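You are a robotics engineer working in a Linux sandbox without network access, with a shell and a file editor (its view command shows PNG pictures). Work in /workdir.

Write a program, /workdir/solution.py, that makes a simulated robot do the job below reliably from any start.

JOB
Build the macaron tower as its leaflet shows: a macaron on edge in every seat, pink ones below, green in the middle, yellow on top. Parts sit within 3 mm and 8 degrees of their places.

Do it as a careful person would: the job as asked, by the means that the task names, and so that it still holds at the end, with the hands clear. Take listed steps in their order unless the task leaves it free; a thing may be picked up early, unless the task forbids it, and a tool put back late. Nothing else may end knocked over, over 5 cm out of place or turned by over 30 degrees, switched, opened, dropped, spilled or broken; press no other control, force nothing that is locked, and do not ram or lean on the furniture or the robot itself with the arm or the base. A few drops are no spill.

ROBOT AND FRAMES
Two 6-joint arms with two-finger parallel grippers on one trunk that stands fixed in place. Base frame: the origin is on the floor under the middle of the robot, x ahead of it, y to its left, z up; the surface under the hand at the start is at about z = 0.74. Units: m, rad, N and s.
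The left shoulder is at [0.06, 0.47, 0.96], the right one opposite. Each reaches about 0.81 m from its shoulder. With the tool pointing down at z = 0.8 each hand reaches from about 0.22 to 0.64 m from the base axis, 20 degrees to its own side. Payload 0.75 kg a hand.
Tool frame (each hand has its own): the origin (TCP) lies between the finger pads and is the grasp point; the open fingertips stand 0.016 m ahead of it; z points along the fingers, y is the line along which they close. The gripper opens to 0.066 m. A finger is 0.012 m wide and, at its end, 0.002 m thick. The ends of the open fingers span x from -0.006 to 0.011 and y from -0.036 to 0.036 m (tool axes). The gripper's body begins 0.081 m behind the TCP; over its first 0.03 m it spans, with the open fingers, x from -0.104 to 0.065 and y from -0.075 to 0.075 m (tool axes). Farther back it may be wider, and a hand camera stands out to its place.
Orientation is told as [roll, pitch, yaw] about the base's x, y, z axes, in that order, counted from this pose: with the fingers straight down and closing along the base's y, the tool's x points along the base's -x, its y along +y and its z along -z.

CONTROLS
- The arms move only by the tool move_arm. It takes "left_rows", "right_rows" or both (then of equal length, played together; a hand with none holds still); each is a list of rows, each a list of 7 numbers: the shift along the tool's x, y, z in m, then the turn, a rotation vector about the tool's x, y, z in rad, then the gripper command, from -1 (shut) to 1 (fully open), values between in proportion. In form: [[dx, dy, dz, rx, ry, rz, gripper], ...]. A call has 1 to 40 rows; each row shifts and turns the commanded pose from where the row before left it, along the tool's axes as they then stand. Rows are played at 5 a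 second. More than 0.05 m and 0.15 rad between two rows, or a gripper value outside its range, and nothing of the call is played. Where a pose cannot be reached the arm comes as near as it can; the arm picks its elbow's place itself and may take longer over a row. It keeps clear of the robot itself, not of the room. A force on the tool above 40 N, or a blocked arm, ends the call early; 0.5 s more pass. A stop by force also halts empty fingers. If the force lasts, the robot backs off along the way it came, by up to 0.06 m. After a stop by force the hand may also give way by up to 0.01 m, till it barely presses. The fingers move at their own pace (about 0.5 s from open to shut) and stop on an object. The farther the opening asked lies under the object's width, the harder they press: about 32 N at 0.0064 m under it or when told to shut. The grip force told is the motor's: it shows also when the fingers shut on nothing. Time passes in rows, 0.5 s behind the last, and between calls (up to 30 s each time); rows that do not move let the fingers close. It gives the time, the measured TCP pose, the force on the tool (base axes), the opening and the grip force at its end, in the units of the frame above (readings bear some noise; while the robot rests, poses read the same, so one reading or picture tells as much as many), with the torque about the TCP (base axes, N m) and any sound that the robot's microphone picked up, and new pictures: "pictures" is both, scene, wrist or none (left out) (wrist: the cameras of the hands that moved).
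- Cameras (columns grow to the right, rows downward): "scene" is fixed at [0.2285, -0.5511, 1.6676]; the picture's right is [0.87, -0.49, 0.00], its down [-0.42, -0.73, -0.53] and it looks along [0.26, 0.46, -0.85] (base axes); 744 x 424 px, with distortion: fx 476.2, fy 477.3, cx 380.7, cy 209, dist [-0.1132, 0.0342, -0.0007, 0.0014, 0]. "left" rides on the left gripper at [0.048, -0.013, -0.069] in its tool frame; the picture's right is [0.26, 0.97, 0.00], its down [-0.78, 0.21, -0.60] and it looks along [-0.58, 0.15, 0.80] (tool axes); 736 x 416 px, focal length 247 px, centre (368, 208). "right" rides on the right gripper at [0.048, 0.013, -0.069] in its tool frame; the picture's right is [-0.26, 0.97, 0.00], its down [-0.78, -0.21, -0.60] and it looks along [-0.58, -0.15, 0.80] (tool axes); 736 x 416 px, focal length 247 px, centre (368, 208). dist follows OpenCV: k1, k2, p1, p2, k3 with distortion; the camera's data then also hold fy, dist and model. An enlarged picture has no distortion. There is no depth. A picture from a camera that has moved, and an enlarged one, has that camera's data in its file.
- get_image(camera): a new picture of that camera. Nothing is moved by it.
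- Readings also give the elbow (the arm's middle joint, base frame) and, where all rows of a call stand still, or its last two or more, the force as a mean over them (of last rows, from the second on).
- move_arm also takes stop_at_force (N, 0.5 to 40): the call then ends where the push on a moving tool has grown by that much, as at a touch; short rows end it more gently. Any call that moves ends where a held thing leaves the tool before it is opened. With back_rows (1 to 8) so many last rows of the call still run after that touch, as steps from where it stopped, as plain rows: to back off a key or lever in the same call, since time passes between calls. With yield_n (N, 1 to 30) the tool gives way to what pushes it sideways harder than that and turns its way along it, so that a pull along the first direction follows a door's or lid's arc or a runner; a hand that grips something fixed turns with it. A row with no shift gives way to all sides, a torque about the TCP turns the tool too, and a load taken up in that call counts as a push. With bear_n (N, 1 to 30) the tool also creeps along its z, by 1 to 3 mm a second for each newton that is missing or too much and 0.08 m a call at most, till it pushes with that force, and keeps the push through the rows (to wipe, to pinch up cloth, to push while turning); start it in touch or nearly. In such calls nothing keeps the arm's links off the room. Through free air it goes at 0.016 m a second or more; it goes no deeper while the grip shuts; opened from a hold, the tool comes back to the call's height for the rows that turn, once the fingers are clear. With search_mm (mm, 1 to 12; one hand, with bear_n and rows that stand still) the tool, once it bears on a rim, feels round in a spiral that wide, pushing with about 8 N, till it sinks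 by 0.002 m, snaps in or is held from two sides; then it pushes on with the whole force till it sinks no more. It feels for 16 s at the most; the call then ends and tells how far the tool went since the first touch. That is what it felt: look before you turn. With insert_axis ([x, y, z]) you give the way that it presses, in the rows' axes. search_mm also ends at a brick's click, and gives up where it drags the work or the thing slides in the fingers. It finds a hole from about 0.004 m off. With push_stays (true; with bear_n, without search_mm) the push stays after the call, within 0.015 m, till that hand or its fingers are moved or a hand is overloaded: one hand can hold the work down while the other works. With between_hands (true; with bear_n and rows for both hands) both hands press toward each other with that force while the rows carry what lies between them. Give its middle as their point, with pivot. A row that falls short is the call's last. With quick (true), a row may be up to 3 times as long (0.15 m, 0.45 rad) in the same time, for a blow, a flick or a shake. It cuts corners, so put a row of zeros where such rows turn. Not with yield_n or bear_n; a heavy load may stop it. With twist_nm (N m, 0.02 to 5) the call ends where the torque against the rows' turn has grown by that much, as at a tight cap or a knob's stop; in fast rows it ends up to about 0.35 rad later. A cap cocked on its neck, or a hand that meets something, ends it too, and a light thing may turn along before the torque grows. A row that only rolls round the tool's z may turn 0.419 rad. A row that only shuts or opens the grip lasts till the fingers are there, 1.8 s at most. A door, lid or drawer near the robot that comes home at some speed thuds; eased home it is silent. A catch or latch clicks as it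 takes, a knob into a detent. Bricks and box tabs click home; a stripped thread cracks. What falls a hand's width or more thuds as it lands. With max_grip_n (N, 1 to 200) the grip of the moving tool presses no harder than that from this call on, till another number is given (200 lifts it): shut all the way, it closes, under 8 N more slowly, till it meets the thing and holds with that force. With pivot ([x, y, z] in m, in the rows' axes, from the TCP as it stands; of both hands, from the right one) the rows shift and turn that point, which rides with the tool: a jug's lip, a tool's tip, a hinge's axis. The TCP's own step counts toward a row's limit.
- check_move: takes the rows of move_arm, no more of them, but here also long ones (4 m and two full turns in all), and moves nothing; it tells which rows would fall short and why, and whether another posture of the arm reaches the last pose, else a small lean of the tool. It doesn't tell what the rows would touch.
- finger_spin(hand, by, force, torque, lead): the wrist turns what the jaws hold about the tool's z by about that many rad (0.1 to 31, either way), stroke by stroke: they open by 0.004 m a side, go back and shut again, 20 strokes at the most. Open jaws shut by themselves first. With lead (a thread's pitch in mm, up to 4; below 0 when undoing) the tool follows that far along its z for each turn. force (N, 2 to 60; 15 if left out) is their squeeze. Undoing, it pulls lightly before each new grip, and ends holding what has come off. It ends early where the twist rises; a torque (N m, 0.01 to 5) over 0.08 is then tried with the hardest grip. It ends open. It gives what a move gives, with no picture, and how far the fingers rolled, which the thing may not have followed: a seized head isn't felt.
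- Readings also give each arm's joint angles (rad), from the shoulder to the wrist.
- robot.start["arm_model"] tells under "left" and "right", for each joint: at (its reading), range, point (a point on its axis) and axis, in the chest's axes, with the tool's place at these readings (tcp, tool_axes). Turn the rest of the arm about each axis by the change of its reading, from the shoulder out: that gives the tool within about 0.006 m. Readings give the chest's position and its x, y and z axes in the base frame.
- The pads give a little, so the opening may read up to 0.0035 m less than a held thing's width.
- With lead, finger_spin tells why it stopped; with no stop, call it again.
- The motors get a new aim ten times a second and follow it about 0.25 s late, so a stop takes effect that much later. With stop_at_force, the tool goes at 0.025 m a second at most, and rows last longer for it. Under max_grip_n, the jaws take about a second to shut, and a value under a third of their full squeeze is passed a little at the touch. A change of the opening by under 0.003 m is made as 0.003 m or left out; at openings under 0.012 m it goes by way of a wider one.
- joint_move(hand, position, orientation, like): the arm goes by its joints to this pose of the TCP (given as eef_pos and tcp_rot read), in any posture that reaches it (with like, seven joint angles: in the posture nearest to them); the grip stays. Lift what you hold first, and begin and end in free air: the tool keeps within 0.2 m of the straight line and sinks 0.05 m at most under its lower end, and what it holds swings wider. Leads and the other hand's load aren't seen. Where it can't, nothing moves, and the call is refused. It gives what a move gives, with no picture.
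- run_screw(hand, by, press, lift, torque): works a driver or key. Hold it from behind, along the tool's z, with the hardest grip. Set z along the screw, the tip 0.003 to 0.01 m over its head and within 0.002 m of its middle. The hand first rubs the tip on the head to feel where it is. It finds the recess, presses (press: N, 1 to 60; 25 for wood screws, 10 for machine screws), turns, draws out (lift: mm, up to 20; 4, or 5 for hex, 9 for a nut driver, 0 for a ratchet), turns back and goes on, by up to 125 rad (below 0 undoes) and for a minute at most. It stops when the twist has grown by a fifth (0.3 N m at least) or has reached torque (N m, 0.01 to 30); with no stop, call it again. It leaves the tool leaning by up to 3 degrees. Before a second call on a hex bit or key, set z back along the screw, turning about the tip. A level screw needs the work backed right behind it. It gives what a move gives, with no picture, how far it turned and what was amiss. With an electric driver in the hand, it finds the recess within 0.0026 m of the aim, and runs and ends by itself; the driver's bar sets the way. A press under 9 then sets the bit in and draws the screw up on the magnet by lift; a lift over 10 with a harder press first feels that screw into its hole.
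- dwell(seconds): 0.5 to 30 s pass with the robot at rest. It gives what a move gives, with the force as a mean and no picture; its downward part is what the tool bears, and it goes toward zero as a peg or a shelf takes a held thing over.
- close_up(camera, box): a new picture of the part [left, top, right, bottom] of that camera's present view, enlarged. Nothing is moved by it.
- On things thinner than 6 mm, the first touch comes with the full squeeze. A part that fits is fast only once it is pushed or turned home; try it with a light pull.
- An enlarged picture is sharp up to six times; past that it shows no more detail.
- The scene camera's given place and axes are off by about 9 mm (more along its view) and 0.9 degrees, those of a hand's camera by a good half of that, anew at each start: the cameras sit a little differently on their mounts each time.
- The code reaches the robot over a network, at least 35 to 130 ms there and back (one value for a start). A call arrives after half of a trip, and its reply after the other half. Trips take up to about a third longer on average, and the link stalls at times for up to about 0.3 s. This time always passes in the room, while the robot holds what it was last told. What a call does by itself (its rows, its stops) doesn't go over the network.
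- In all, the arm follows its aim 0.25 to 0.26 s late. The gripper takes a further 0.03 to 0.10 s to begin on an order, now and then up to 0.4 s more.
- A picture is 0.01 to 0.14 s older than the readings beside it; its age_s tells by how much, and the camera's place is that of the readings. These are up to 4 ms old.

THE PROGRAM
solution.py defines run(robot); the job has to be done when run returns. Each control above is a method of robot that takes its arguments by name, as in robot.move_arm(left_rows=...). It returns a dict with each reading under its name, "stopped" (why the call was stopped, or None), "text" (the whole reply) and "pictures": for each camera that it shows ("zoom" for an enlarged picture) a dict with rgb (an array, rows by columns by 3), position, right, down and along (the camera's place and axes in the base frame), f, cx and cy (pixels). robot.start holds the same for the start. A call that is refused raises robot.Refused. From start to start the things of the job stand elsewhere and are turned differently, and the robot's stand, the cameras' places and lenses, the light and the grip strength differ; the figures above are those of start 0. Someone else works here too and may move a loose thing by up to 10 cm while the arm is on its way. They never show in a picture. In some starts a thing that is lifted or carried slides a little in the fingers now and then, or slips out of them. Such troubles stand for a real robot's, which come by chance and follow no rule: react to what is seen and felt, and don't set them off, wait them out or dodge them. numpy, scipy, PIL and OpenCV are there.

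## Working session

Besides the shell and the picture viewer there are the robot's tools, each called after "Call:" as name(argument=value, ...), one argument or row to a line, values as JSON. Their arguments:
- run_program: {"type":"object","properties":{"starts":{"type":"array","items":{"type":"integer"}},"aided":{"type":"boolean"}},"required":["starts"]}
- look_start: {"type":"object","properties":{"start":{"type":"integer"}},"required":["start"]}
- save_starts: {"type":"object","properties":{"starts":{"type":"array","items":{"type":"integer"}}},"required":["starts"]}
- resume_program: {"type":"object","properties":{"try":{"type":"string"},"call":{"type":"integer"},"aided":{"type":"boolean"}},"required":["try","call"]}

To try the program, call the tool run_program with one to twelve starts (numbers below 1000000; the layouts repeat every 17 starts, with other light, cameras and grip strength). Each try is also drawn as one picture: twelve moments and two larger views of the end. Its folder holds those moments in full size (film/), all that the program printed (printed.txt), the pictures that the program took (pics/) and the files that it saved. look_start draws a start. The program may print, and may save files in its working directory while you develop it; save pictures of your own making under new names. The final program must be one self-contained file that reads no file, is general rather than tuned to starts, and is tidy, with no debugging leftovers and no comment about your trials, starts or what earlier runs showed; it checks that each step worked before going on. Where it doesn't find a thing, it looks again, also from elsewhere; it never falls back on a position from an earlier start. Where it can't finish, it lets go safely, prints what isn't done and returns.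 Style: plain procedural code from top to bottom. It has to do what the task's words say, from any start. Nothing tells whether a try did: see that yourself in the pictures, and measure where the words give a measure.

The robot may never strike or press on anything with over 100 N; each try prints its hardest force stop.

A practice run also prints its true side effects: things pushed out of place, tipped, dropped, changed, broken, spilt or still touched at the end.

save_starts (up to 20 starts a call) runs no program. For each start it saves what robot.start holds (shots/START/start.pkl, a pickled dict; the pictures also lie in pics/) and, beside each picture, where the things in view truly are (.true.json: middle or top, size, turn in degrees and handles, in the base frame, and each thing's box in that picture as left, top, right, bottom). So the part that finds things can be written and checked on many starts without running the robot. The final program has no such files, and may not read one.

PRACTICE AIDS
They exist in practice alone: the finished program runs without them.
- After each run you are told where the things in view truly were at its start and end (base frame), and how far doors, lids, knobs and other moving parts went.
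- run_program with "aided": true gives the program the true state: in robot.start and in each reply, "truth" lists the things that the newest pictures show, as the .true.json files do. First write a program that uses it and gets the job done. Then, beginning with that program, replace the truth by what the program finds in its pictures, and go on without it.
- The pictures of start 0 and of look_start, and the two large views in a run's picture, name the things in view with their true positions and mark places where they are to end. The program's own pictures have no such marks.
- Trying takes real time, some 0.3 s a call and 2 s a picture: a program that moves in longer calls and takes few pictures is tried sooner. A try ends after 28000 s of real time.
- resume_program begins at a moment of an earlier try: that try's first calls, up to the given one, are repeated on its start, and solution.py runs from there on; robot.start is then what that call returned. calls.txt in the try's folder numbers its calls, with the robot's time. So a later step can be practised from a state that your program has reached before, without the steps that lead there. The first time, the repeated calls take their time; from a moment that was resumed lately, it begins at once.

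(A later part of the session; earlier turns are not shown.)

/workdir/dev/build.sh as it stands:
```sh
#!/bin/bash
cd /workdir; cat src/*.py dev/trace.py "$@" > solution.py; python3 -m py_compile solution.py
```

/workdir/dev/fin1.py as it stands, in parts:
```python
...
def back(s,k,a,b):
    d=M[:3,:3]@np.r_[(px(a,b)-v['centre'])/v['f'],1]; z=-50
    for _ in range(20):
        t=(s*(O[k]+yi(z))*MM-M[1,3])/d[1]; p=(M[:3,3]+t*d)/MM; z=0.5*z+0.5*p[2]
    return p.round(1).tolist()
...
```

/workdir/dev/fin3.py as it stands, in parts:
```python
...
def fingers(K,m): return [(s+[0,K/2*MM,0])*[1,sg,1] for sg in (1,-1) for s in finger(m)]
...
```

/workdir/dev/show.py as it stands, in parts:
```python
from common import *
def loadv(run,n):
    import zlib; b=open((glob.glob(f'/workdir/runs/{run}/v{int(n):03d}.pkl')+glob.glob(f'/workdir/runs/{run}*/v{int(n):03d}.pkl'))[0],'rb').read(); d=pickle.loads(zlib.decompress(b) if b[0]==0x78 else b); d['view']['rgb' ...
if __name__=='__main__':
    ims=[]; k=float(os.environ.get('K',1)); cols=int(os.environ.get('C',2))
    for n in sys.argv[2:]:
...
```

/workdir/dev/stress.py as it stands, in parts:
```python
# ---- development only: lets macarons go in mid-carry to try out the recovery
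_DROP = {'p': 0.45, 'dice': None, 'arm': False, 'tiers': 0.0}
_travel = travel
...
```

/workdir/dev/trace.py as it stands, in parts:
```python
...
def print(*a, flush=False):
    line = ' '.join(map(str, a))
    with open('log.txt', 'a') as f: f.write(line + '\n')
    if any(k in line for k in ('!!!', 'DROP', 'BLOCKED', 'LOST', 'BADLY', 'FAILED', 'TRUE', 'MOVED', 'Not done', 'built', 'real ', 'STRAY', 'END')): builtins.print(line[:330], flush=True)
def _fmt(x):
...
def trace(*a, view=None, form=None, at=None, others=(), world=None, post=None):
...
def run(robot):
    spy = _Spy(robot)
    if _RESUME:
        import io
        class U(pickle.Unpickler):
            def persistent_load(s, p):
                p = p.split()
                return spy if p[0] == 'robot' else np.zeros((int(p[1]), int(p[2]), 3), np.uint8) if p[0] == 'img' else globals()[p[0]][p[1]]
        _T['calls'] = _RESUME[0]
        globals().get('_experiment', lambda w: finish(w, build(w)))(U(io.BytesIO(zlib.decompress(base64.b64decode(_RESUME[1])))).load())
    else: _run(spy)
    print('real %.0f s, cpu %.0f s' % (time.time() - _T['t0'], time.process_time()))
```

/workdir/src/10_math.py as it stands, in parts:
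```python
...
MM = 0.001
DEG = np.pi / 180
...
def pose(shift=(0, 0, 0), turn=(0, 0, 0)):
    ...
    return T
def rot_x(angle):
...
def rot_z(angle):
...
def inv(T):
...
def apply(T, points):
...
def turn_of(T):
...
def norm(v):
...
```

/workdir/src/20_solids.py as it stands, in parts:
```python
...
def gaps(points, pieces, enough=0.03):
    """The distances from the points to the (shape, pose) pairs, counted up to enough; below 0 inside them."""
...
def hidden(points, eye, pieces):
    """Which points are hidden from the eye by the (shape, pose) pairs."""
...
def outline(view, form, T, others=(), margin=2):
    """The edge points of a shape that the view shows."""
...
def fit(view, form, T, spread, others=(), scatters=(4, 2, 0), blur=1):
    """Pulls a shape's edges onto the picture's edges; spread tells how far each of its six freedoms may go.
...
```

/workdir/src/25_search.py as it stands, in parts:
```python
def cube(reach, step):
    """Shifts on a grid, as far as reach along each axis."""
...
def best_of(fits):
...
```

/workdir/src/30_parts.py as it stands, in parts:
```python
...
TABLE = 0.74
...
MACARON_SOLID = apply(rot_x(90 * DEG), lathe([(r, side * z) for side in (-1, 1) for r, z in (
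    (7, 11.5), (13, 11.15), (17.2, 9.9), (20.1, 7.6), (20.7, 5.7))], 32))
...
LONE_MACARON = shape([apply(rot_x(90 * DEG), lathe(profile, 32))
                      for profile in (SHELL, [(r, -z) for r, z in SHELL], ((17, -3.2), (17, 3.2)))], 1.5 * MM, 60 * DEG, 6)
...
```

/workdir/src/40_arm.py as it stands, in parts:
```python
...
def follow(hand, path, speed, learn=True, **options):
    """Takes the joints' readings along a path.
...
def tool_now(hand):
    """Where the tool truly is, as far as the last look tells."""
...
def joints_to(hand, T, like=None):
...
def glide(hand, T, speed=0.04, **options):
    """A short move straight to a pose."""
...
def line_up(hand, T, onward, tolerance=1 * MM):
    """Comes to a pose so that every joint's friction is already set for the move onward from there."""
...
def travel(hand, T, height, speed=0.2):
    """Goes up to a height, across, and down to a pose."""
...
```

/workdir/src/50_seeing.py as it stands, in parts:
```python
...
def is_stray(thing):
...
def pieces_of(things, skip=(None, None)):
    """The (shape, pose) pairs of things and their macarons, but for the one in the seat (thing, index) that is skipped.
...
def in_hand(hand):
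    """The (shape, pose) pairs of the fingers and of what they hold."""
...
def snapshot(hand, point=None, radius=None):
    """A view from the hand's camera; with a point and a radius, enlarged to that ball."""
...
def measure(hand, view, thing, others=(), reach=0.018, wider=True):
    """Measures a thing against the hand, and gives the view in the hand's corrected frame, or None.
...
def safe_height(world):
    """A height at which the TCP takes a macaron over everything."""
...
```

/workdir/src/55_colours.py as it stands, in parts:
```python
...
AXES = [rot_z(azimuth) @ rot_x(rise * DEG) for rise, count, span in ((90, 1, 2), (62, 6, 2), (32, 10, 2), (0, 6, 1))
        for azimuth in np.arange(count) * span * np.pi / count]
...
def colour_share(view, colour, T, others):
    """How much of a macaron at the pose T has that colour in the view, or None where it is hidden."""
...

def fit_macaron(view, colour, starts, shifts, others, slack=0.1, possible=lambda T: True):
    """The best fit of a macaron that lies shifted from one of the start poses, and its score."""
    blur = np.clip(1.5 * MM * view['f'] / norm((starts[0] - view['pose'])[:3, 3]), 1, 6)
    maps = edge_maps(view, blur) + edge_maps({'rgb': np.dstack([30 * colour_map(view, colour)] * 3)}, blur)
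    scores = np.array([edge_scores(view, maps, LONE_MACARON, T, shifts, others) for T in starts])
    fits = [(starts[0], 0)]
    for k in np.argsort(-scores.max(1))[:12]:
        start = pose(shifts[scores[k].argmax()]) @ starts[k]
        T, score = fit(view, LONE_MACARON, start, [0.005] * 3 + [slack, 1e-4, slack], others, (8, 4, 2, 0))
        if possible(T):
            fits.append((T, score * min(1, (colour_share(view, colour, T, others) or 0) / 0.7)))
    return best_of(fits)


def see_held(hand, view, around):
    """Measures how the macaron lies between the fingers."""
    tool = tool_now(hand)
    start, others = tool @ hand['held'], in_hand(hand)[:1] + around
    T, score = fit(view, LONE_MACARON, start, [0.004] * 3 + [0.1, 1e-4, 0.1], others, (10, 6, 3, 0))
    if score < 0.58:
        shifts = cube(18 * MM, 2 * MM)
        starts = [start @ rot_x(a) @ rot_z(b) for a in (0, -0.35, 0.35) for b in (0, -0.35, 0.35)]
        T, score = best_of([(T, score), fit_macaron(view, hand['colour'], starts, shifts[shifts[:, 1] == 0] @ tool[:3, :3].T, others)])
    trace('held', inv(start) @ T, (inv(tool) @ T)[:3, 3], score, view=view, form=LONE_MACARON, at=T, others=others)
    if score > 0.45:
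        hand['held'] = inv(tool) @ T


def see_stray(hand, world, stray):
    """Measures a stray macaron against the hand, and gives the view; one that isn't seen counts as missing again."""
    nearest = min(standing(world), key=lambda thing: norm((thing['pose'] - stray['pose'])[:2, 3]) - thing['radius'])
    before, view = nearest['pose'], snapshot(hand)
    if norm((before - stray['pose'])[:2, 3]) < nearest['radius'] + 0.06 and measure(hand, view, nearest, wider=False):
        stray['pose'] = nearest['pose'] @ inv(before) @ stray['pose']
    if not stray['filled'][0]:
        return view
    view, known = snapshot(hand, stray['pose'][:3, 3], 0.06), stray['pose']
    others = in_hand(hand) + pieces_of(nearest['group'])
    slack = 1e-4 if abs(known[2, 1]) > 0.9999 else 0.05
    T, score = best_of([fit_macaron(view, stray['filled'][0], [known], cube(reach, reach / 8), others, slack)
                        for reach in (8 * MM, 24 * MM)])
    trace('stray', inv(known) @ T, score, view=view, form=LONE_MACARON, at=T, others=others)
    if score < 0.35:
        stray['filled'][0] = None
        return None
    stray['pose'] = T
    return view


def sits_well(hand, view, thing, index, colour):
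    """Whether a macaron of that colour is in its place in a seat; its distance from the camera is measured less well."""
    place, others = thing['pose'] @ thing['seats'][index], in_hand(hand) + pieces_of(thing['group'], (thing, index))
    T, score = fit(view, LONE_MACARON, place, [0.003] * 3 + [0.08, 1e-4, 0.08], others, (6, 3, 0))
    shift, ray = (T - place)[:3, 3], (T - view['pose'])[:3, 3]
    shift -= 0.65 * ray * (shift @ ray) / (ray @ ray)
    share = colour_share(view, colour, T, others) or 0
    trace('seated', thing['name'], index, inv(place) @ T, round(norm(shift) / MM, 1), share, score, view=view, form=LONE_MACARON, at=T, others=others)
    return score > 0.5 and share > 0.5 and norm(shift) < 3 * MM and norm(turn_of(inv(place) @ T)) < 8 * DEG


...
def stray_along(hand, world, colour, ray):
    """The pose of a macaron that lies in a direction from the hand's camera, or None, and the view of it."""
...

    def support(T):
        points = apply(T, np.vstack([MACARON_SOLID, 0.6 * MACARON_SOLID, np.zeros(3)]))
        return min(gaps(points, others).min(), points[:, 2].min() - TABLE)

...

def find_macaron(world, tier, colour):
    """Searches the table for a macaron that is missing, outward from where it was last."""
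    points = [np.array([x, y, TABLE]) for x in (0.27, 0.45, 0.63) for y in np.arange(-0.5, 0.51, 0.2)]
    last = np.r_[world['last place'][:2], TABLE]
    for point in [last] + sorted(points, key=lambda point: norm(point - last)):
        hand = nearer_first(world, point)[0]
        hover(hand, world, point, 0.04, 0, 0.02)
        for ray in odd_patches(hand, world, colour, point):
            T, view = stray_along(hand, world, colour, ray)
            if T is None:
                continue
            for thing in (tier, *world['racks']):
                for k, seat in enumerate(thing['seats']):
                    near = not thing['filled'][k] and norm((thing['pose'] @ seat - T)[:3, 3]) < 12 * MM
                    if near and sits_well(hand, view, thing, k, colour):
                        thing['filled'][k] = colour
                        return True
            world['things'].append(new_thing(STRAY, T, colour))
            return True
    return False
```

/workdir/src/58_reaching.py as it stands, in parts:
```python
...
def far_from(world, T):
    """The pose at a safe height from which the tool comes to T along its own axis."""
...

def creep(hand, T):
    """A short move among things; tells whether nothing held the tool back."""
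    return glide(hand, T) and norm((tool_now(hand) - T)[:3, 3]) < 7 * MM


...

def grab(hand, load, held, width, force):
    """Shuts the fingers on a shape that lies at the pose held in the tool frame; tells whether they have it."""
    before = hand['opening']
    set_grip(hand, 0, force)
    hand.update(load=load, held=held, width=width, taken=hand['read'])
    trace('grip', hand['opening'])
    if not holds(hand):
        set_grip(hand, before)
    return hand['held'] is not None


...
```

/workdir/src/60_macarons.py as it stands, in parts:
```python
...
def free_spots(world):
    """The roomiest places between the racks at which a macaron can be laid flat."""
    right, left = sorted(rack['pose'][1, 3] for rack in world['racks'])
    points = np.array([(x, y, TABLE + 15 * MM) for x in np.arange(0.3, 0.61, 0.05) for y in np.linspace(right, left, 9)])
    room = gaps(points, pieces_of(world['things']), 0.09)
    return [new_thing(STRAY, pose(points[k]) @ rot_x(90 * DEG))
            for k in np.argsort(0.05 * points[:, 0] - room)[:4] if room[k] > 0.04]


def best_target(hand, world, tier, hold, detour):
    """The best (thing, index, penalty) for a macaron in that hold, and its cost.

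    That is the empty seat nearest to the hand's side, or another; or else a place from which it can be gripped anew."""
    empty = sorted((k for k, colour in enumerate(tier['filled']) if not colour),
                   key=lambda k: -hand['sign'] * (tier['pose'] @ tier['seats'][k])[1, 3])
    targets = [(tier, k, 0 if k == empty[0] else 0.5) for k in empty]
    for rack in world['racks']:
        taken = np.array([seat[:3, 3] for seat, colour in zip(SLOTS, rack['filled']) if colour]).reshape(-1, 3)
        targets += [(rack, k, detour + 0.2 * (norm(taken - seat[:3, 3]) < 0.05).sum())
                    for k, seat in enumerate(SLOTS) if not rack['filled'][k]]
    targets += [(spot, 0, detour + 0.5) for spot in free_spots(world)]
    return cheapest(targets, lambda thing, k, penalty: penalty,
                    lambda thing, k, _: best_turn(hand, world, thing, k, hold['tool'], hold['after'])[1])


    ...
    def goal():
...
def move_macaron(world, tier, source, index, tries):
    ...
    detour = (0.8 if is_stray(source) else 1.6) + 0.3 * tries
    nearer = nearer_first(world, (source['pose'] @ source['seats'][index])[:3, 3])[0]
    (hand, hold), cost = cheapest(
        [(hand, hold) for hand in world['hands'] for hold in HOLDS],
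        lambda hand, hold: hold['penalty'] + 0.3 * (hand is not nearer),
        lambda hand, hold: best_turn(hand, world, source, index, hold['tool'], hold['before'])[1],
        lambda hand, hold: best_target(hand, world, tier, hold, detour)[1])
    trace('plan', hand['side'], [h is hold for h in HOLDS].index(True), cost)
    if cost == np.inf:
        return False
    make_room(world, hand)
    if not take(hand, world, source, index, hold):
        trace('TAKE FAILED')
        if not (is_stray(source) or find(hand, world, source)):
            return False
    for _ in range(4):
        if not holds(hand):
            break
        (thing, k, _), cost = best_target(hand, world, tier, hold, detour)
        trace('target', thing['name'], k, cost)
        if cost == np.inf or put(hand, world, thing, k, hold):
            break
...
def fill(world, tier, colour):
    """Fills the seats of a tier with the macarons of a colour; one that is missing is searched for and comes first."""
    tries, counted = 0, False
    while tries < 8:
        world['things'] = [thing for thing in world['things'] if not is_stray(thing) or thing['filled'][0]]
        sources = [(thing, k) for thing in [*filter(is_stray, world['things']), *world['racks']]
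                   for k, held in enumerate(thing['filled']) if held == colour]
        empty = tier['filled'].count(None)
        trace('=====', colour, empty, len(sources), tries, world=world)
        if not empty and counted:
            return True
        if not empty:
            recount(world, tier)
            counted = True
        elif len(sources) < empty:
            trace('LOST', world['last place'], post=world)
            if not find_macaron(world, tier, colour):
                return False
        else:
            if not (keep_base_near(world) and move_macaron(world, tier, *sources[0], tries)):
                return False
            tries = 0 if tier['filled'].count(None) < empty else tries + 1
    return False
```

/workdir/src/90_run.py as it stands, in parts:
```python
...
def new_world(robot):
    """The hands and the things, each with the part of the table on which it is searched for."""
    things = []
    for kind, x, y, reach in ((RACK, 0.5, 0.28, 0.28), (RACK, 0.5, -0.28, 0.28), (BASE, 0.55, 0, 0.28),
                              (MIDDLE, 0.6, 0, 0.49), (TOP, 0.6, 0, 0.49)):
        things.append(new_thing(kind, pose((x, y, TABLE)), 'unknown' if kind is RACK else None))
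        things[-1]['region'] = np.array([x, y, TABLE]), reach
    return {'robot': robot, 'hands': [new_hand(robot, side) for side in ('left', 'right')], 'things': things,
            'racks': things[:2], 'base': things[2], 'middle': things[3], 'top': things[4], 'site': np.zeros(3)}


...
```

View /tmp/m.png

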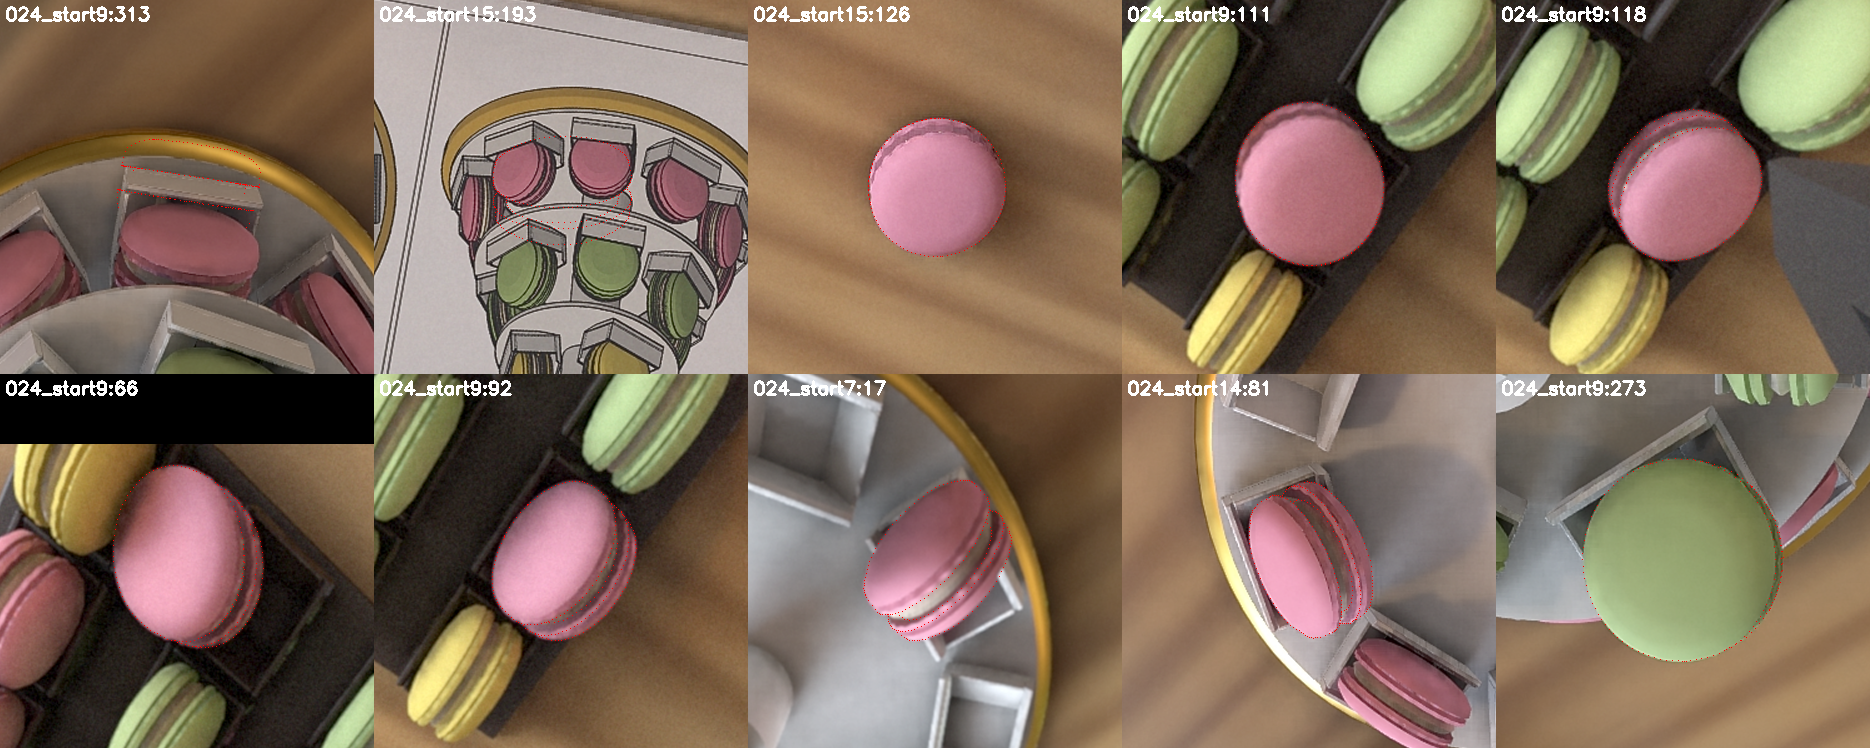

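```bash
cd /workdir && awk '/##### the top tier/{f=1} /##### the yellow/{f=0} f' runs/024_start14/log.txt | grep -v -i "true"| cut -c1-130 | grep -v -E "look middle"; awk '/##### the middle tier/{f=1} /##### the green/{f=0} f' runs/024_start14/log.txt | grep -E "off|lined" | cut -c1-100
```

```text
 602 1086s ##### the top tier 
 607 1104s key middle tier [0.765 0.292] v180
 609 1115s look top tier [-16.3 -0.6 4.9 | 2.1 -1.2 -2.3] 0.7564 v181
 609 1115s column 0.3653 [2.6 1.6 49.2 | -42.9 154.7 7.6] 
 612 1121s look top tier [1.9 9.0 5.3 | 2.6 -0.9 -0.4] 0.7629 v182
 612 1121s miss [0.4 0.8 -129.6 | 1.3 2.4 -0.9] 
 614 1124s look top tier [0.2 0.4 -0.6 | 0.0 0.2 0.1] 0.7768 v183
 614 1124s miss [5.0 1.9 -5.4 | -0.1 0.7 -0.1] 
 620 1132s lined [-0.4 -0.3 0.0 | -0.1 -0.1 -0.1] 
 622 1134s end [-0.7 -0.0 0.2 | -0.1 -0.1 0.2] 
 623 1136s grip 0.0284 
 629      MOVED top tier [0.615, -0.157, 0.822] 1.0 -> [0.342, 0.065, 0.937] 7.0 2
 630 1157s watch [1.1 -10.6 -1.0 | -1.7 -0.4 -2.5] 0.7817 v186
 630 1157s off [1.0 -11.1 34.5 | -1.8 -0.4 1.0] 
 631      MOVED top tier [0.342, 0.065, 0.937] 7.0 -> [0.338, 0.076, 0.923] 7.0 1
 633      MOVED top tier [0.341, 0.074, 0.917] 6.0 -> [0.338, 0.077, 0.925] 7.0 1
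 636 1166s lined [0.3 -0.9 0.0 | -0.1 0.2 0.0] 
 637 1166s watch [0.2 -0.1 0.2 | -0.1 -0.3 -0.0] 0.7929 v188
 637 1166s off [0.5 -1.1 16.0 | -0.1 -0.1 -0.1] 
 638      MOVED top tier [0.341, 0.074, 0.919] 6.0 -> [0.337, 0.076, 0.922] 7.0 1
 639 1171s lined [-0.2 0.4 -0.3 | -0.0 -0.2 -0.1] 
 642 1173s watch [-0.5 -0.3 -0.9 | -0.1 0.2 0.0] 0.7861 v190
 642 1173s off [-0.2 0.4 9.6 | -0.0 0.1 -0.3] 
 644 1177s watch [0.4 0.3 1.0 | -0.1 -0.2 -0.2] 0.7876 v192
 644 1177s off [0.2 0.5 19.8 | 0.0 -0.2 -0.4] 
 645      MOVED top tier [0.341, 0.075, 0.922] 6.0 -> [0.337, 0.077, 0.923] 7.0 1
 646      MOVED top tier [0.337, 0.077, 0.923] 7.0 -> [0.339, 0.073, 0.914] 7.0 0
 647      MOVED top tier [0.339, 0.073, 0.914] 7.0 -> [0.337, 0.077, 0.923] 7.0 1
 648      MOVED top tier [0.337, 0.077, 0.923] 7.0 -> [0.342, 0.075, 0.919] 7.0 1
 649      MOVED top tier [0.342, 0.075, 0.919] 7.0 -> [0.337, 0.076, 0.922] 7.0 1
 650 1187s lined [-1.1 0.8 -1.9 | -0.2 -0.4 0.0] 
 653 1189s watch [0.0 -0.2 0.4 | 0.2 -0.4 0.2] 0.7922 v194
 653 1189s off [0.0 0.2 6.6 | 0.3 -0.6 -0.2] 
 655 1193s watch [-0.0 -0.2 -0.0 | -0.2 0.1 -0.0] 0.786 v196
 655 1193s off [0.3 0.6 1.0 | 0.0 -0.5 0.4] 
 661 1205s watch [-0.1 0.7 0.3 | -0.2 0.3 0.4] 0.8095 v198
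 661 1205s off [0.6 0.5 0.3 | -0.2 0.3 -3.0] 
 399  734s lined [0.4 -0.3 0.3 | 0.1 0.1 0.3] 
 409  758s off [4.1 -2.0 30.4 | -0.6 0.3 -3.1] 
 415  767s lined [0.7 0.1 0.3 | 0.2 0.3 0.1] 
 416  767s off [-0.5 0.0 15.5 | -0.1 0.2 -0.1] 
 420  774s lined [-0.4 0.2 -0.1 | 0.1 -0.1 0.1] 
 423  776s off [-0.1 0.6 5.2 | 0.1 -0.1 -0.2] 
 425  780s off [0.5 -0.2 -0.0 | 0.0 -0.2 -0.1] 
 431  791s off [0.1 0.3 0.0 | 0.2 -0.2 0.0] 
```

```bash
cd /workdir && mkdir -p bak/src_024 && cp src/*.py bak/src_024/ && python3 - <<'EOF'
import re
def sub(f,a,b):
    s=open(f).read(); assert s.count(a)==1,(f,a,s.count(a)); open(f,'w').write(s.replace(a,b))
f='src/55_colours.py'
sub(f,'''def fit_macaron(view, colour, starts, shifts, others, slack=0.1, possible=lambda T: True):
    """The best fit of a macaron that lies shifted from one of the start poses, and its score."""''',
'''def freedom(slack, reach=(0.005, 0.005, 0.005)):
    """The spread for the fit of a macaron, which looks the same however it is turned about its axis."""
    return [*reach, slack, 1e-4, slack]


def fit_macaron(view, colour, starts, shifts, others, spread, possible=lambda T: True):
    """The best fit of a macaron that lies shifted from one of the start poses, and its score.

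    A fit counts less where it lacks the colour, or where most of it would be hidden."""''')
sub(f,'''start, [0.005] * 3 + [slack, 1e-4, slack], others, (8, 4, 2, 0))
        if possible(T):
            fits.append((T, score * min(1, (colour_share(view, colour, T, others) or 0) / 0.7)))''',
'''start, spread, others, (8, 4, 2, 0))
        if possible(T):
            shown = len(outline(view, LONE_MACARON, T, others)) / (len(outline(view, LONE_MACARON, T)) + 1)
            fits.append((T, score * min(1, (colour_share(view, colour, T, others) or 0) / 0.7) * min(1, shown / 0.6)))''')
sub(f,'''    """Measures how the macaron lies between the fingers."""
    tool = tool_now(hand)
    start, others = tool @ hand['held'], in_hand(hand)[:1] + around
    T, score = fit(view, LONE_MACARON, start, [0.004] * 3 + [0.1, 1e-4, 0.1], others, (10, 6, 3, 0))
    if score < 0.58:
        shifts = cube(18 * MM, 2 * MM)
        starts = [start @ rot_x(a) @ rot_z(b) for a in (0, -0.35, 0.35) for b in (0, -0.35, 0.35)]
        T, score = best_of([(T, score), fit_macaron(view, hand['colour'], starts, shifts[shifts[:, 1] == 0] @ tool[:3, :3].T, others)])
''','''    """Measures how the macaron lies between the fingers, which keep it in their middle."""
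    tool, others = tool_now(hand), in_hand(hand)[:1] + around
    start = tool @ pose((0, -hand['held'][1, 3], 0)) @ hand['held']
    spread = freedom(0.06, np.where(abs(hand['held'][1, :3]) > 0.8, 0.0005, 0.004))
    T, score = fit(view, LONE_MACARON, start, spread, others, (10, 6, 3, 0))
    if score < 0.66:
        shifts = cube(18 * MM, 2 * MM)
        shifts = shifts[shifts[:, 1] == 0] @ tool[:3, :3].T
        starts = [start @ rot_x(a) @ rot_z(b) for a in (0, -0.3, 0.3) for b in (0, -0.3, 0.3)]
        T, score = best_of([(T, score + 0.03), fit_macaron(view, hand['colour'], starts, shifts, others, spread)])
''')
sub(f,'''    slack = 1e-4 if abs(known[2, 1]) > 0.9999 else 0.05
    T, score = best_of([fit_macaron(view, stray['filled'][0], [known], cube(reach, reach / 8), others, slack)''',
'''    spread = freedom(1e-4 if abs(known[2, 1]) > 0.9999 else 0.05)
    T, score = best_of([fit_macaron(view, stray['filled'][0], [known], cube(reach, reach / 8), others, spread)''')
sub(f,'''place, [0.003] * 3 + [0.08, 1e-4, 0.08], others''','''place, freedom(0.08, [0.003] * 3), others''')
s=open(f).read()
a=s.index('    def support(T):'); b=s.index('def find_macaron')
s=s[:a]+'''    def clearances(T):
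        points = apply(T, np.vstack([MACARON_SOLID, 0.6 * MACARON_SOLID, np.zeros(3)]))
        return gaps(points, others).min(), points[:, 2].min() - TABLE

    def supported(T):
        things, table = clearances(T)
        return things > -6 * MM and table > -12 * MM and min(things, table) < 15 * MM

    shifts = cube(18 * MM, 3 * MM)
    shifts = shifts[abs(shifts @ ray / norm(ray)) < 4 * MM]
    starts = [pose(place) @ axis for place in places for axis in AXES]
    T, score = fit_macaron(view, colour, starts, shifts, others, freedom(0.25), supported)
    flat, flat_score = fit_macaron(view, colour, [pose(T[:3, 3]) @ AXES[0]], cube(8 * MM, 2 * MM), others, freedom(1e-4), supported)
    leaning = clearances(T)[0] < 5 * MM
    if abs(T[2, 1]) > 0.8 and flat_score > (0.85 if leaning else 0.6) * score:
        T = flat
    trace('STRAY?', T[:3, 3], T[:3, 1], np.array(clearances(T)), score, flat_score, view=view, form=LONE_MACARON, at=T, others=others)
    if score < 0.47:
        return None, None
    return (T if leaning else pose(ray * clearances(T)[1]) @ T), view


'''+s[b:]
s=s.replace('''            if T is None:
                continue
            for thing in (tier''','''            if T is None or any(norm(T[:3, 3] - place) < 0.03 for place in world['out of reach']):
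                continue
            for thing in (tier''')
open(f,'w').write(s)

f='src/58_reaching.py'
s=open(f).read()
a=s.index('def creep'); b=s.index('def grab')
s=s[:a]+'''def creep(hand, T, tolerance):
    """A short move among things; tells whether nothing held the tool back."""
    return glide(hand, T) and norm((tool_now(hand) - T)[:3, 3]) < tolerance


def home_in(hand, world, thing, goal, back):
    """Brings the tool to the pose goal() at a thing; the last part comes from the side back of it.

    That part only begins when a new look bears out that the tool is lined up for it."""
    end, blocks = goal(), 0
    if not travel(hand, far_from(world, pose(2 * back) @ end), safe_height(world)):
        return False
    for attempt in range(10):
        view = see_stray(hand, world, thing) if is_stray(thing) else measure(hand, snapshot(hand), thing)
        if view and hand['held'] is not None:
            see_held(hand, view, pieces_of(thing['group']))
        change, end = inv(end) @ goal(), goal()
        if not view or norm(change[:3, 3]) > 0.035 or norm(turn_of(change)) > 25 * DEG or blocks == 2:
            return False
        start = pose(back) @ end
        miss, leeway = (tool_now(hand) - start)[:3, 3], 1 + attempt / 3
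        trace('miss', inv(start) @ tool_now(hand))
        miss -= 0.6 * back * (miss @ back) / (back @ back)
        if attempt == 0:
            moved = follow(hand, [joints_to(hand, pose(share * back) @ end) for share in (2, 1.3)], 0.12)
        elif attempt == 1 or norm(miss) > leeway * MM or norm(turn_of(inv(start) @ tool_now(hand))) > (1 + leeway) * DEG:
            moved = line_up(hand, start, end)
        elif creep(hand, pose(0.45 * back) @ end, 6 * MM) and creep(hand, end, 4.5 * MM):
            trace('end', inv(end) @ tool_now(hand))
            return norm((tool_now(hand) - end)[:3, 3]) < 2.5 * MM or hand['held'] is not None or glide(hand, end)
        else:
            trace('BLOCKED', inv(end) @ tool_now(hand))
            moved, blocks = glide(hand, pose(1.3 * back) @ end), blocks + 1
        if not moved:
            return False
    return False


'''+s[b:]
open(f,'w').write(s)

f='src/60_macarons.py'
sub(f,"TABLE + 15 * MM) for x","TABLE + 18 * MM) for x")
sub(f,"(spot, 0, detour + 0.5)","(spot, 0, 2 * detour + 1)")
sub(f,'''    if cost == np.inf:
        return False
    make_room''','''    if cost == np.inf:
        if is_stray(source):
            world['out of reach'].append(source['pose'][:3, 3])
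            source['filled'][0] = None
        return is_stray(source)
    make_room''')
sub(f,"while tries < 8:","while tries < 12:")
sub('src/90_run.py',"'site': np.zeros(3)}","'site': np.zeros(3),\n            'out of reach': []}")
EOF
sed -i "s/globals().get('_experiment', lambda w: finish(w, build(w)))(U/globals().get('_experiment', lambda w: (w.setdefault('out of reach', []), finish(w, build(w))))(U/" dev/trace.py; dev/build.sh && cat > dev/t_stray.py <<'EOF'
from show import *
from multiprocessing import Pool
def job(a):
    run,n,colour,old=a; d=loadv(run,n); view=d['view']; others=d['others']; T0=d['at']
    eye=view['pose'][:3,3]; ray=T0[:3,3]-eye; ray/=-ray[2]
    hand={'read':np.eye(4),'bias':np.eye(4),'mount':view['pose']}
    g=globals(); import common
    common.snapshot=lambda *a:view; common.in_hand=lambda h:others[:1]; common.pieces_of=lambda t:others[1:]; common.safe_height=lambda w:0.95
    out=[]; common.trace=lambda *a,**k:out.append(a[1:])
    T,_=common.stray_along(hand,{'things':[]},colour,ray)
    return '%s %s OLD %s | NEW %s -> %s'%(run,n,old,' '.join(str(np.round(x,3)) for x in out[0]) if out else None,None if T is None else T[:3,3])
jobs=[]
for d in sorted(sum((glob.glob(f'/workdir/runs/{r}*') for r in sys.argv[1:]),[])):
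    for l in open(d+'/log.txt'):
        w=l.split()
        if len(w)>3 and w[2]=='=====': colour=w[3]
        if len(w)>3 and w[2]=='STRAY?' and float(w[-3])>0.33: jobs.append((d.split('/')[-1],w[-1][1:],colour,w[-3]))
with Pool(2) as p:
    for r in p.imap(job,jobs): print(r,flush=True)
EOF
cd dev && time python3 t_stray.py 024
```

```text
024_start14 017 OLD 0.7839 | NEW [0.395 0.192 0.751] [ 0. -0.  1.] [ 0.002 -0.001] 0.789 0.677 -> [0.395 0.193 0.752]
024_start14 081 OLD 0.7539 | NEW [0.302 0.008 0.78 ] [-0.456 -0.743  0.49 ] [0.    0.019] 0.753 0.44 -> [0.302 0.008 0.78 ]
024_start14 090 OLD 0.7736 | NEW [0.267 0.048 0.778] [-0.927 -0.317  0.2  ] [-0.     0.017] 0.771 0.35 -> [0.267 0.048 0.778]
024_start15 066 OLD 0.7297 | NEW [ 0.306 -0.018  0.765] [0. 0. 1.] [-0.001  0.014] 0.729 0.695 -> [ 0.306 -0.018  0.765]
024_start15 077 OLD 0.8072 | NEW [ 0.302 -0.24   0.753] [0. 0. 1.] [0.03  0.001] 0.807 0.758 -> [ 0.302 -0.24   0.752]
024_start15 102 OLD 0.7421 | NEW [ 0.579 -0.122  0.746] [0. 0. 1.] [ 0.03  -0.006] 0.742 0.709 -> [ 0.575 -0.123  0.752]
024_start15 114 OLD 0.7976 | NEW [ 0.299 -0.258  0.753] [0. 0. 1.] [0.03  0.001] 0.798 0.752 -> [ 0.299 -0.258  0.752]
024_start15 126 OLD 0.8145 | NEW [ 0.548 -0.049  0.746] [0. 0. 1.] [ 0.03  -0.005] 0.809 0.706 -> [ 0.546 -0.051  0.752]
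024_start15 136 OLD 0.8437 | NEW [ 0.303 -0.254  0.753] [-0. -0.  1.] [0.03  0.002] 0.844 0.778 -> [ 0.303 -0.254  0.752]
024_start15 145 OLD 0.8082 | NEW [ 0.552 -0.05   0.747] [0. 0. 1.] [ 0.03  -0.005] 0.808 0.723 -> [ 0.55  -0.051  0.752]
024_start15 177 OLD 0.4422 | NEW [ 0.438 -0.341  0.79 ] [0.151 0.852 0.502] [0.006 0.029] 0.43 0.206 -> None
024_start15 182 OLD 0.3819 | NEW [ 0.503 -0.316  0.752] [0.093 0.5   0.861] [-0.002 -0.006] 0.38 0 -> None
024_start15 193 OLD 0.5659 | NEW [ 0.782 -0.104  0.762] [0.832 0.269 0.485] [0.03  0.001] 0.561 0.461 -> [ 0.782 -0.104  0.761]
024_start7 017 OLD 0.6584 | NEW [0.341 0.077 0.789] [-0.981 -0.005  0.195] [0.002 0.028] 0.657 0.333 -> [0.341 0.077 0.789]
024_start7 100 OLD 0.3521 | NEW [ 0.436 -0.313  0.785] [-0.081 -0.633  0.77 ] [-0.005  0.027] 0.304 0 -> None
024_start7 101 OLD 0.4035 | NEW [ 0.395 -0.342  0.819] [-0.073  0.996  0.045] [0.01  0.058] 0.497 0 -> [ 0.398 -0.347  0.761]
024_start7 102 OLD 0.3325 | NEW [ 0.439 -0.386  0.776] [0. 0. 1.] [-0.011  0.025] 0 0 -> None
024_start7 110 OLD 0.8065 | NEW [ 0.608 -0.471  0.751] [-0. -0.  1.] [ 0.03  -0.001] 0.794 0.711 -> [ 0.607 -0.471  0.752]
024_start7 157 OLD 0.6761 | NEW [ 0.451 -0.193  0.751] [-0.  0.  1.] [ 0.03 -0.  ] 0.677 0.677 -> [ 0.451 -0.193  0.752]
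024_start7 167 OLD 0.7951 | NEW [ 0.499 -0.143  0.76 ] [-0. -0.  1.] [0.03  0.008] 0.8 0.78 -> [ 0.501 -0.142  0.752]
024_start7 175 OLD 0.7918 | NEW [ 0.551 -0.152  0.747] [-0. -0.  1.] [ 0.03  -0.005] 0.792 0.681 -> [ 0.549 -0.153  0.752]
024_start7 196 OLD 0.8374 | NEW [ 0.386 -0.246  0.75 ] [-0. -0.  1.] [ 0.004 -0.001] 0.827 0.767 -> [ 0.386 -0.246  0.752]
024_start7 208 OLD 0.7844 | NEW [ 0.498 -0.146  0.758] [0. 0. 1.] [0.03  0.007] 0.783 0.782 -> [ 0.499 -0.145  0.752]
024_start7 214 OLD 0.8241 | NEW [ 0.509 -0.151  0.747] [-0. -0.  1.] [ 0.03  -0.005] 0.824 0.803 -> [ 0.507 -0.151  0.752]
024_start7 223 OLD 0.7651 | NEW [ 0.551 -0.154  0.746] [ 0. -0.  1.] [ 0.03  -0.006] 0.775 0.67 -> [ 0.549 -0.155  0.752]
024_start9 034 OLD 0.8138 | NEW [0.383 0.084 0.767] [-0.  0.  1.] [0.001 0.016] 0.808 0.721 -> [0.383 0.084 0.767]
024_start9 066 OLD 0.7024 | NEW [ 0.378 -0.157  0.77 ] [-0.044 -0.42   0.906] [0.001 0.013] 0.702 0.568 -> [ 0.378 -0.157  0.77 ]
024_start9 092 OLD 0.7381 | NEW [ 0.427 -0.087  0.769] [-0.202 -0.856  0.475] [0.    0.008] 0.738 0.464 -> [ 0.427 -0.087  0.769]
024_start9 111 OLD 0.8648 | NEW [ 0.425 -0.096  0.773] [-0.315 -0.055  0.947] [0.001 0.018] 0.864 0.613 -> [ 0.425 -0.096  0.773]
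024_start9 118 OLD 0.6974 | NEW [ 0.426 -0.097  0.769] [0.016 0.366 0.93 ] [0.002 0.013] 0.698 0.478 -> [ 0.426 -0.097  0.769]
024_start9 127 OLD 0.7829 | NEW [ 0.426 -0.098  0.772] [-0.27  -0.142  0.952] [0.001 0.018] 0.781 0.645 -> [ 0.426 -0.098  0.772]
024_start9 135 OLD 0.6899 | NEW [ 0.425 -0.098  0.769] [0.034 0.382 0.924] [0.002 0.013] 0.688 0.505 -> [ 0.425 -0.098  0.769]
024_start9 145 OLD 0.8062 | NEW [ 0.426 -0.098  0.773] [-0.202 -0.025  0.979] [0.003 0.02 ] 0.796 0.644 -> [ 0.426 -0.098  0.773]
024_start9 160 OLD 0.8492 | NEW [ 0.426 -0.097  0.773] [-0.242 -0.076  0.967] [0.002 0.019] 0.852 0.651 -> [ 0.426 -0.097  0.773]
024_start9 207 OLD 0.7799 | NEW [0.415 0.263 0.763] [-0.939 -0.343  0.015] [0.03  0.002] 0.78 0.216 -> [0.415 0.264 0.761]
024_start9 225 OLD 0.6981 | NEW [0.585 0.078 0.751] [-0.39   0.516  0.763] [ 0.03  -0.008] 0.71 0.694 -> [0.58  0.082 0.759]
024_start9 250 OLD 0.8211 | NEW [ 0.304 -0.085  0.752] [ 0. -0.  1.] [0.03  0.001] 0.825 0.802 -> [ 0.304 -0.085  0.752]
024_start9 273 OLD 0.7831 | NEW [0.404 0.07  0.835] [-0.411 -0.025  0.911] [-0.001  0.079] 0.783 0.54 -> [0.404 0.07  0.835]
024_start9 303 OLD 0.335 | NEW [ 0.281 -0.006  0.754] [0.508 0.684 0.522] [-0.006 -0.007] 0.339 0 -> None
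024_start9 313 OLD 0.7702 | NEW [0.281 0.149 0.776] [0. 0. 1.] [-0.011  0.025] 0 0 -> None
024_start9 328 OLD 0.734 | NEW [0.28  0.149 0.776] [0. 0. 1.] [-0.011  0.025] 0 0 -> None
real	1m28.584s
user	2m52.534s
sys	0m2.077s
```

```bash
cd /workdir && python3 - <<'EOF'
f='src/55_colours.py'
s=open(f).read()
a=s.index('    def supported(T):'); b=s.index('def find_macaron')
s=s[:a]+'''    def at_rest(T):
        things, table = clearances(T)
        stable = things < 6 * MM or (table < 12 * MM and not 0.3 < abs(T[2, 1]) < 0.99)
        return stable and things > -6 * MM and table > -12 * MM

    shifts = cube(18 * MM, 3 * MM)
    shifts = shifts[abs(shifts @ ray / norm(ray)) < 4 * MM]
    (flat, flat_score), (T, score) = (
        fit_macaron(view, colour, [pose(place) @ axis for place in places for axis in axes], shifts, others, freedom(slack), at_rest)
        for axes, slack in ((AXES[:1], 1e-4), (AXES, 0.25)))
    if flat_score > 0.87 * score:
        T, score = flat, flat_score
    trace('STRAY?', T[:3, 3], T[:3, 1], np.array(clearances(T)), score, flat_score, view=view, form=LONE_MACARON, at=T, others=others)
    things, table = clearances(T)
    return (None if score < 0.53 else T if things < 6 * MM else pose(ray * table) @ T), view


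'''+s[b:]
open(f,'w').write(s)
EOF
cd dev && time python3 t_stray.py 024 023_start7
```

```text
024_start14 017 OLD 0.7839 | NEW [0.395 0.192 0.751] [ 0. -0.  1.] [ 0.002 -0.001] 0.677 0.677 -> [0.395 0.192 0.751]
024_start14 081 OLD 0.7539 | NEW [0.302 0.008 0.78 ] [-0.456 -0.743  0.49 ] [0.    0.019] 0.753 0.442 -> [0.302 0.008 0.78 ]
024_start14 090 OLD 0.7736 | NEW [0.267 0.048 0.778] [-0.927 -0.317  0.2  ] [-0.     0.017] 0.771 0.479 -> [0.267 0.048 0.778]
024_start15 066 OLD 0.7297 | NEW [ 0.306 -0.018  0.765] [0. 0. 1.] [-0.001  0.014] 0.698 0.698 -> [ 0.306 -0.018  0.765]
024_start15 077 OLD 0.8072 | NEW [ 0.302 -0.24   0.753] [0. 0. 1.] [0.03  0.001] 0.759 0.759 -> [ 0.302 -0.24   0.752]
024_start15 102 OLD 0.7421 | NEW [ 0.579 -0.122  0.746] [0. 0. 1.] [ 0.03  -0.006] 0.712 0.712 -> [ 0.575 -0.123  0.752]
024_start15 114 OLD 0.7976 | NEW [ 0.298 -0.258  0.753] [ 0. -0.  1.] [0.03  0.002] 0.753 0.753 -> [ 0.299 -0.258  0.752]
024_start15 126 OLD 0.8145 | NEW [ 0.548 -0.049  0.746] [0. 0. 1.] [ 0.03  -0.005] 0.708 0.708 -> [ 0.546 -0.051  0.752]
024_start15 136 OLD 0.8437 | NEW [ 0.302 -0.254  0.753] [-0. -0.  1.] [0.03  0.002] 0.778 0.778 -> [ 0.303 -0.254  0.752]
024_start15 145 OLD 0.8082 | NEW [ 0.552 -0.05   0.747] [0. 0. 1.] [ 0.03  -0.005] 0.726 0.726 -> [ 0.55  -0.051  0.752]
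024_start15 177 OLD 0.4422 | NEW [ 0.432 -0.331  0.787] [-0.186 -0.424  0.886] [-0.003  0.03 ] 0.21 0.125 -> None
024_start15 182 OLD 0.3819 | NEW [ 0.503 -0.316  0.752] [0.093 0.5   0.861] [-0.002 -0.006] 0.38 0 -> None
024_start15 193 OLD 0.5659 | NEW [ 0.788 -0.102  0.741] [0. 0. 1.] [ 0.03  -0.011] 0.464 0.464 -> None
024_start7 017 OLD 0.6584 | NEW [0.341 0.077 0.789] [-0.981 -0.005  0.195] [0.002 0.028] 0.657 0.373 -> [0.341 0.077 0.789]
024_start7 100 OLD 0.3521 | NEW [ 0.428 -0.311  0.802] [0. 0. 1.] [0.003 0.051] 0.309 0.309 -> None
024_start7 101 OLD 0.4035 | NEW [ 0.395 -0.354  0.803] [-0.  0.  1.] [0.003 0.051] 0.291 0.291 -> None
024_start7 102 OLD 0.3325 | NEW [ 0.439 -0.386  0.776] [0. 0. 1.] [-0.011  0.025] 0 0 -> None
024_start7 110 OLD 0.8065 | NEW [ 0.608 -0.471  0.751] [-0. -0.  1.] [ 0.03  -0.001] 0.711 0.711 -> [ 0.607 -0.471  0.752]
024_start7 157 OLD 0.6761 | NEW [ 0.451 -0.193  0.752] [ 0. -0.  1.] [0.03 0.  ] 0.677 0.677 -> [ 0.451 -0.193  0.752]
024_start7 167 OLD 0.7951 | NEW [ 0.499 -0.143  0.76 ] [-0. -0.  1.] [0.03  0.008] 0.781 0.781 -> [ 0.501 -0.142  0.752]
024_start7 175 OLD 0.7918 | NEW [ 0.551 -0.152  0.747] [-0.102 -0.019  0.995] [ 0.03  -0.005] 0.792 0.68 -> [ 0.549 -0.153  0.752]
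024_start7 196 OLD 0.8374 | NEW [ 0.386 -0.246  0.75 ] [-0. -0.  1.] [ 0.004 -0.001] 0.767 0.767 -> [ 0.386 -0.246  0.75 ]
024_start7 208 OLD 0.7844 | NEW [ 0.497 -0.146  0.758] [0. 0. 1.] [0.03  0.007] 0.783 0.783 -> [ 0.499 -0.145  0.752]
024_start7 214 OLD 0.8241 | NEW [ 0.509 -0.151  0.747] [-0. -0.  1.] [ 0.03  -0.005] 0.803 0.803 -> [ 0.507 -0.151  0.752]
024_start7 223 OLD 0.7651 | NEW [ 0.55  -0.154  0.747] [-0.127 -0.003  0.992] [ 0.03  -0.006] 0.775 0.671 -> [ 0.548 -0.155  0.753]
024_start9 034 OLD 0.8138 | NEW [0.383 0.084 0.767] [-0.  0.  1.] [0.001 0.016] 0.721 0.721 -> [0.383 0.084 0.767]
024_start9 066 OLD 0.7024 | NEW [ 0.378 -0.157  0.77 ] [-0.044 -0.42   0.906] [0.001 0.013] 0.702 0.569 -> [ 0.378 -0.157  0.77 ]
024_start9 092 OLD 0.7381 | NEW [ 0.427 -0.087  0.769] [-0.202 -0.856  0.475] [0.    0.008] 0.738 0.464 -> [ 0.427 -0.087  0.769]
024_start9 111 OLD 0.8648 | NEW [ 0.425 -0.096  0.773] [-0.315 -0.055  0.947] [0.001 0.018] 0.864 0.62 -> [ 0.425 -0.096  0.773]
024_start9 118 OLD 0.6974 | NEW [ 0.426 -0.097  0.769] [0.016 0.366 0.93 ] [0.002 0.013] 0.698 0.477 -> [ 0.426 -0.097  0.769]
024_start9 127 OLD 0.7829 | NEW [ 0.426 -0.098  0.772] [-0.27  -0.142  0.952] [0.001 0.018] 0.781 0.646 -> [ 0.426 -0.098  0.772]
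024_start9 135 OLD 0.6899 | NEW [ 0.425 -0.098  0.769] [0.034 0.382 0.924] [0.002 0.013] 0.688 0.511 -> [ 0.425 -0.098  0.769]
024_start9 145 OLD 0.8062 | NEW [ 0.426 -0.098  0.773] [-0.202 -0.025  0.979] [0.003 0.02 ] 0.796 0.646 -> [ 0.426 -0.098  0.773]
024_start9 160 OLD 0.8492 | NEW [ 0.426 -0.097  0.773] [-0.242 -0.076  0.967] [0.002 0.019] 0.852 0.65 -> [ 0.426 -0.097  0.773]
024_start9 207 OLD 0.7799 | NEW [0.415 0.263 0.763] [-0.939 -0.343  0.015] [0.03  0.002] 0.78 0.225 -> [0.415 0.264 0.761]
024_start9 225 OLD 0.6981 | NEW [0.586 0.078 0.75 ] [ 0. -0.  1.] [ 0.03  -0.002] 0.694 0.694 -> [0.585 0.079 0.752]
024_start9 250 OLD 0.8211 | NEW [ 0.304 -0.085  0.752] [ 0. -0.  1.] [0.03  0.001] 0.802 0.802 -> [ 0.304 -0.085  0.752]
024_start9 273 OLD 0.7831 | NEW [0.404 0.07  0.835] [-0.411 -0.025  0.911] [-0.001  0.079] 0.783 0.54 -> [0.404 0.07  0.835]
024_start9 303 OLD 0.335 | NEW [ 0.281 -0.006  0.754] [0.508 0.684 0.522] [-0.006 -0.007] 0.339 0.06 -> None
024_start9 313 OLD 0.7702 | NEW [0.283 0.143 0.832] [-0.  0.  1.] [-0.001  0.08 ] 0.001 0.001 -> None
024_start9 328 OLD 0.734 | NEW [0.281 0.144 0.809] [-0.  0.  1.] [-0.002  0.058] 0.019 0.019 -> None
real	1m24.878s
user	2m46.249s
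sys	0m1.783s
```

```bash
cd /workdir && sed -i 's/not 0.3 < abs(T\[2, 1\]) < 0.99)/not 0.3 < abs(T[2, 1]) < 0.9999)/' src/55_colours.py && sed -i "s/'p': 0.45/'p': 0.13/" dev/stress.py && sed -i "s/for k in ('!!!', 'DROP', 'BLOCKED', 'LOST', 'BADLY', 'FAILED', 'TRUE', 'MOVED', 'Not done', 'built', 'real ', 'STRAY', 'END')/for k in ('Not done', 'built', 'real ')/" dev/trace.py && dev/build.sh dev/stress.py
```

```text
(no output)
```

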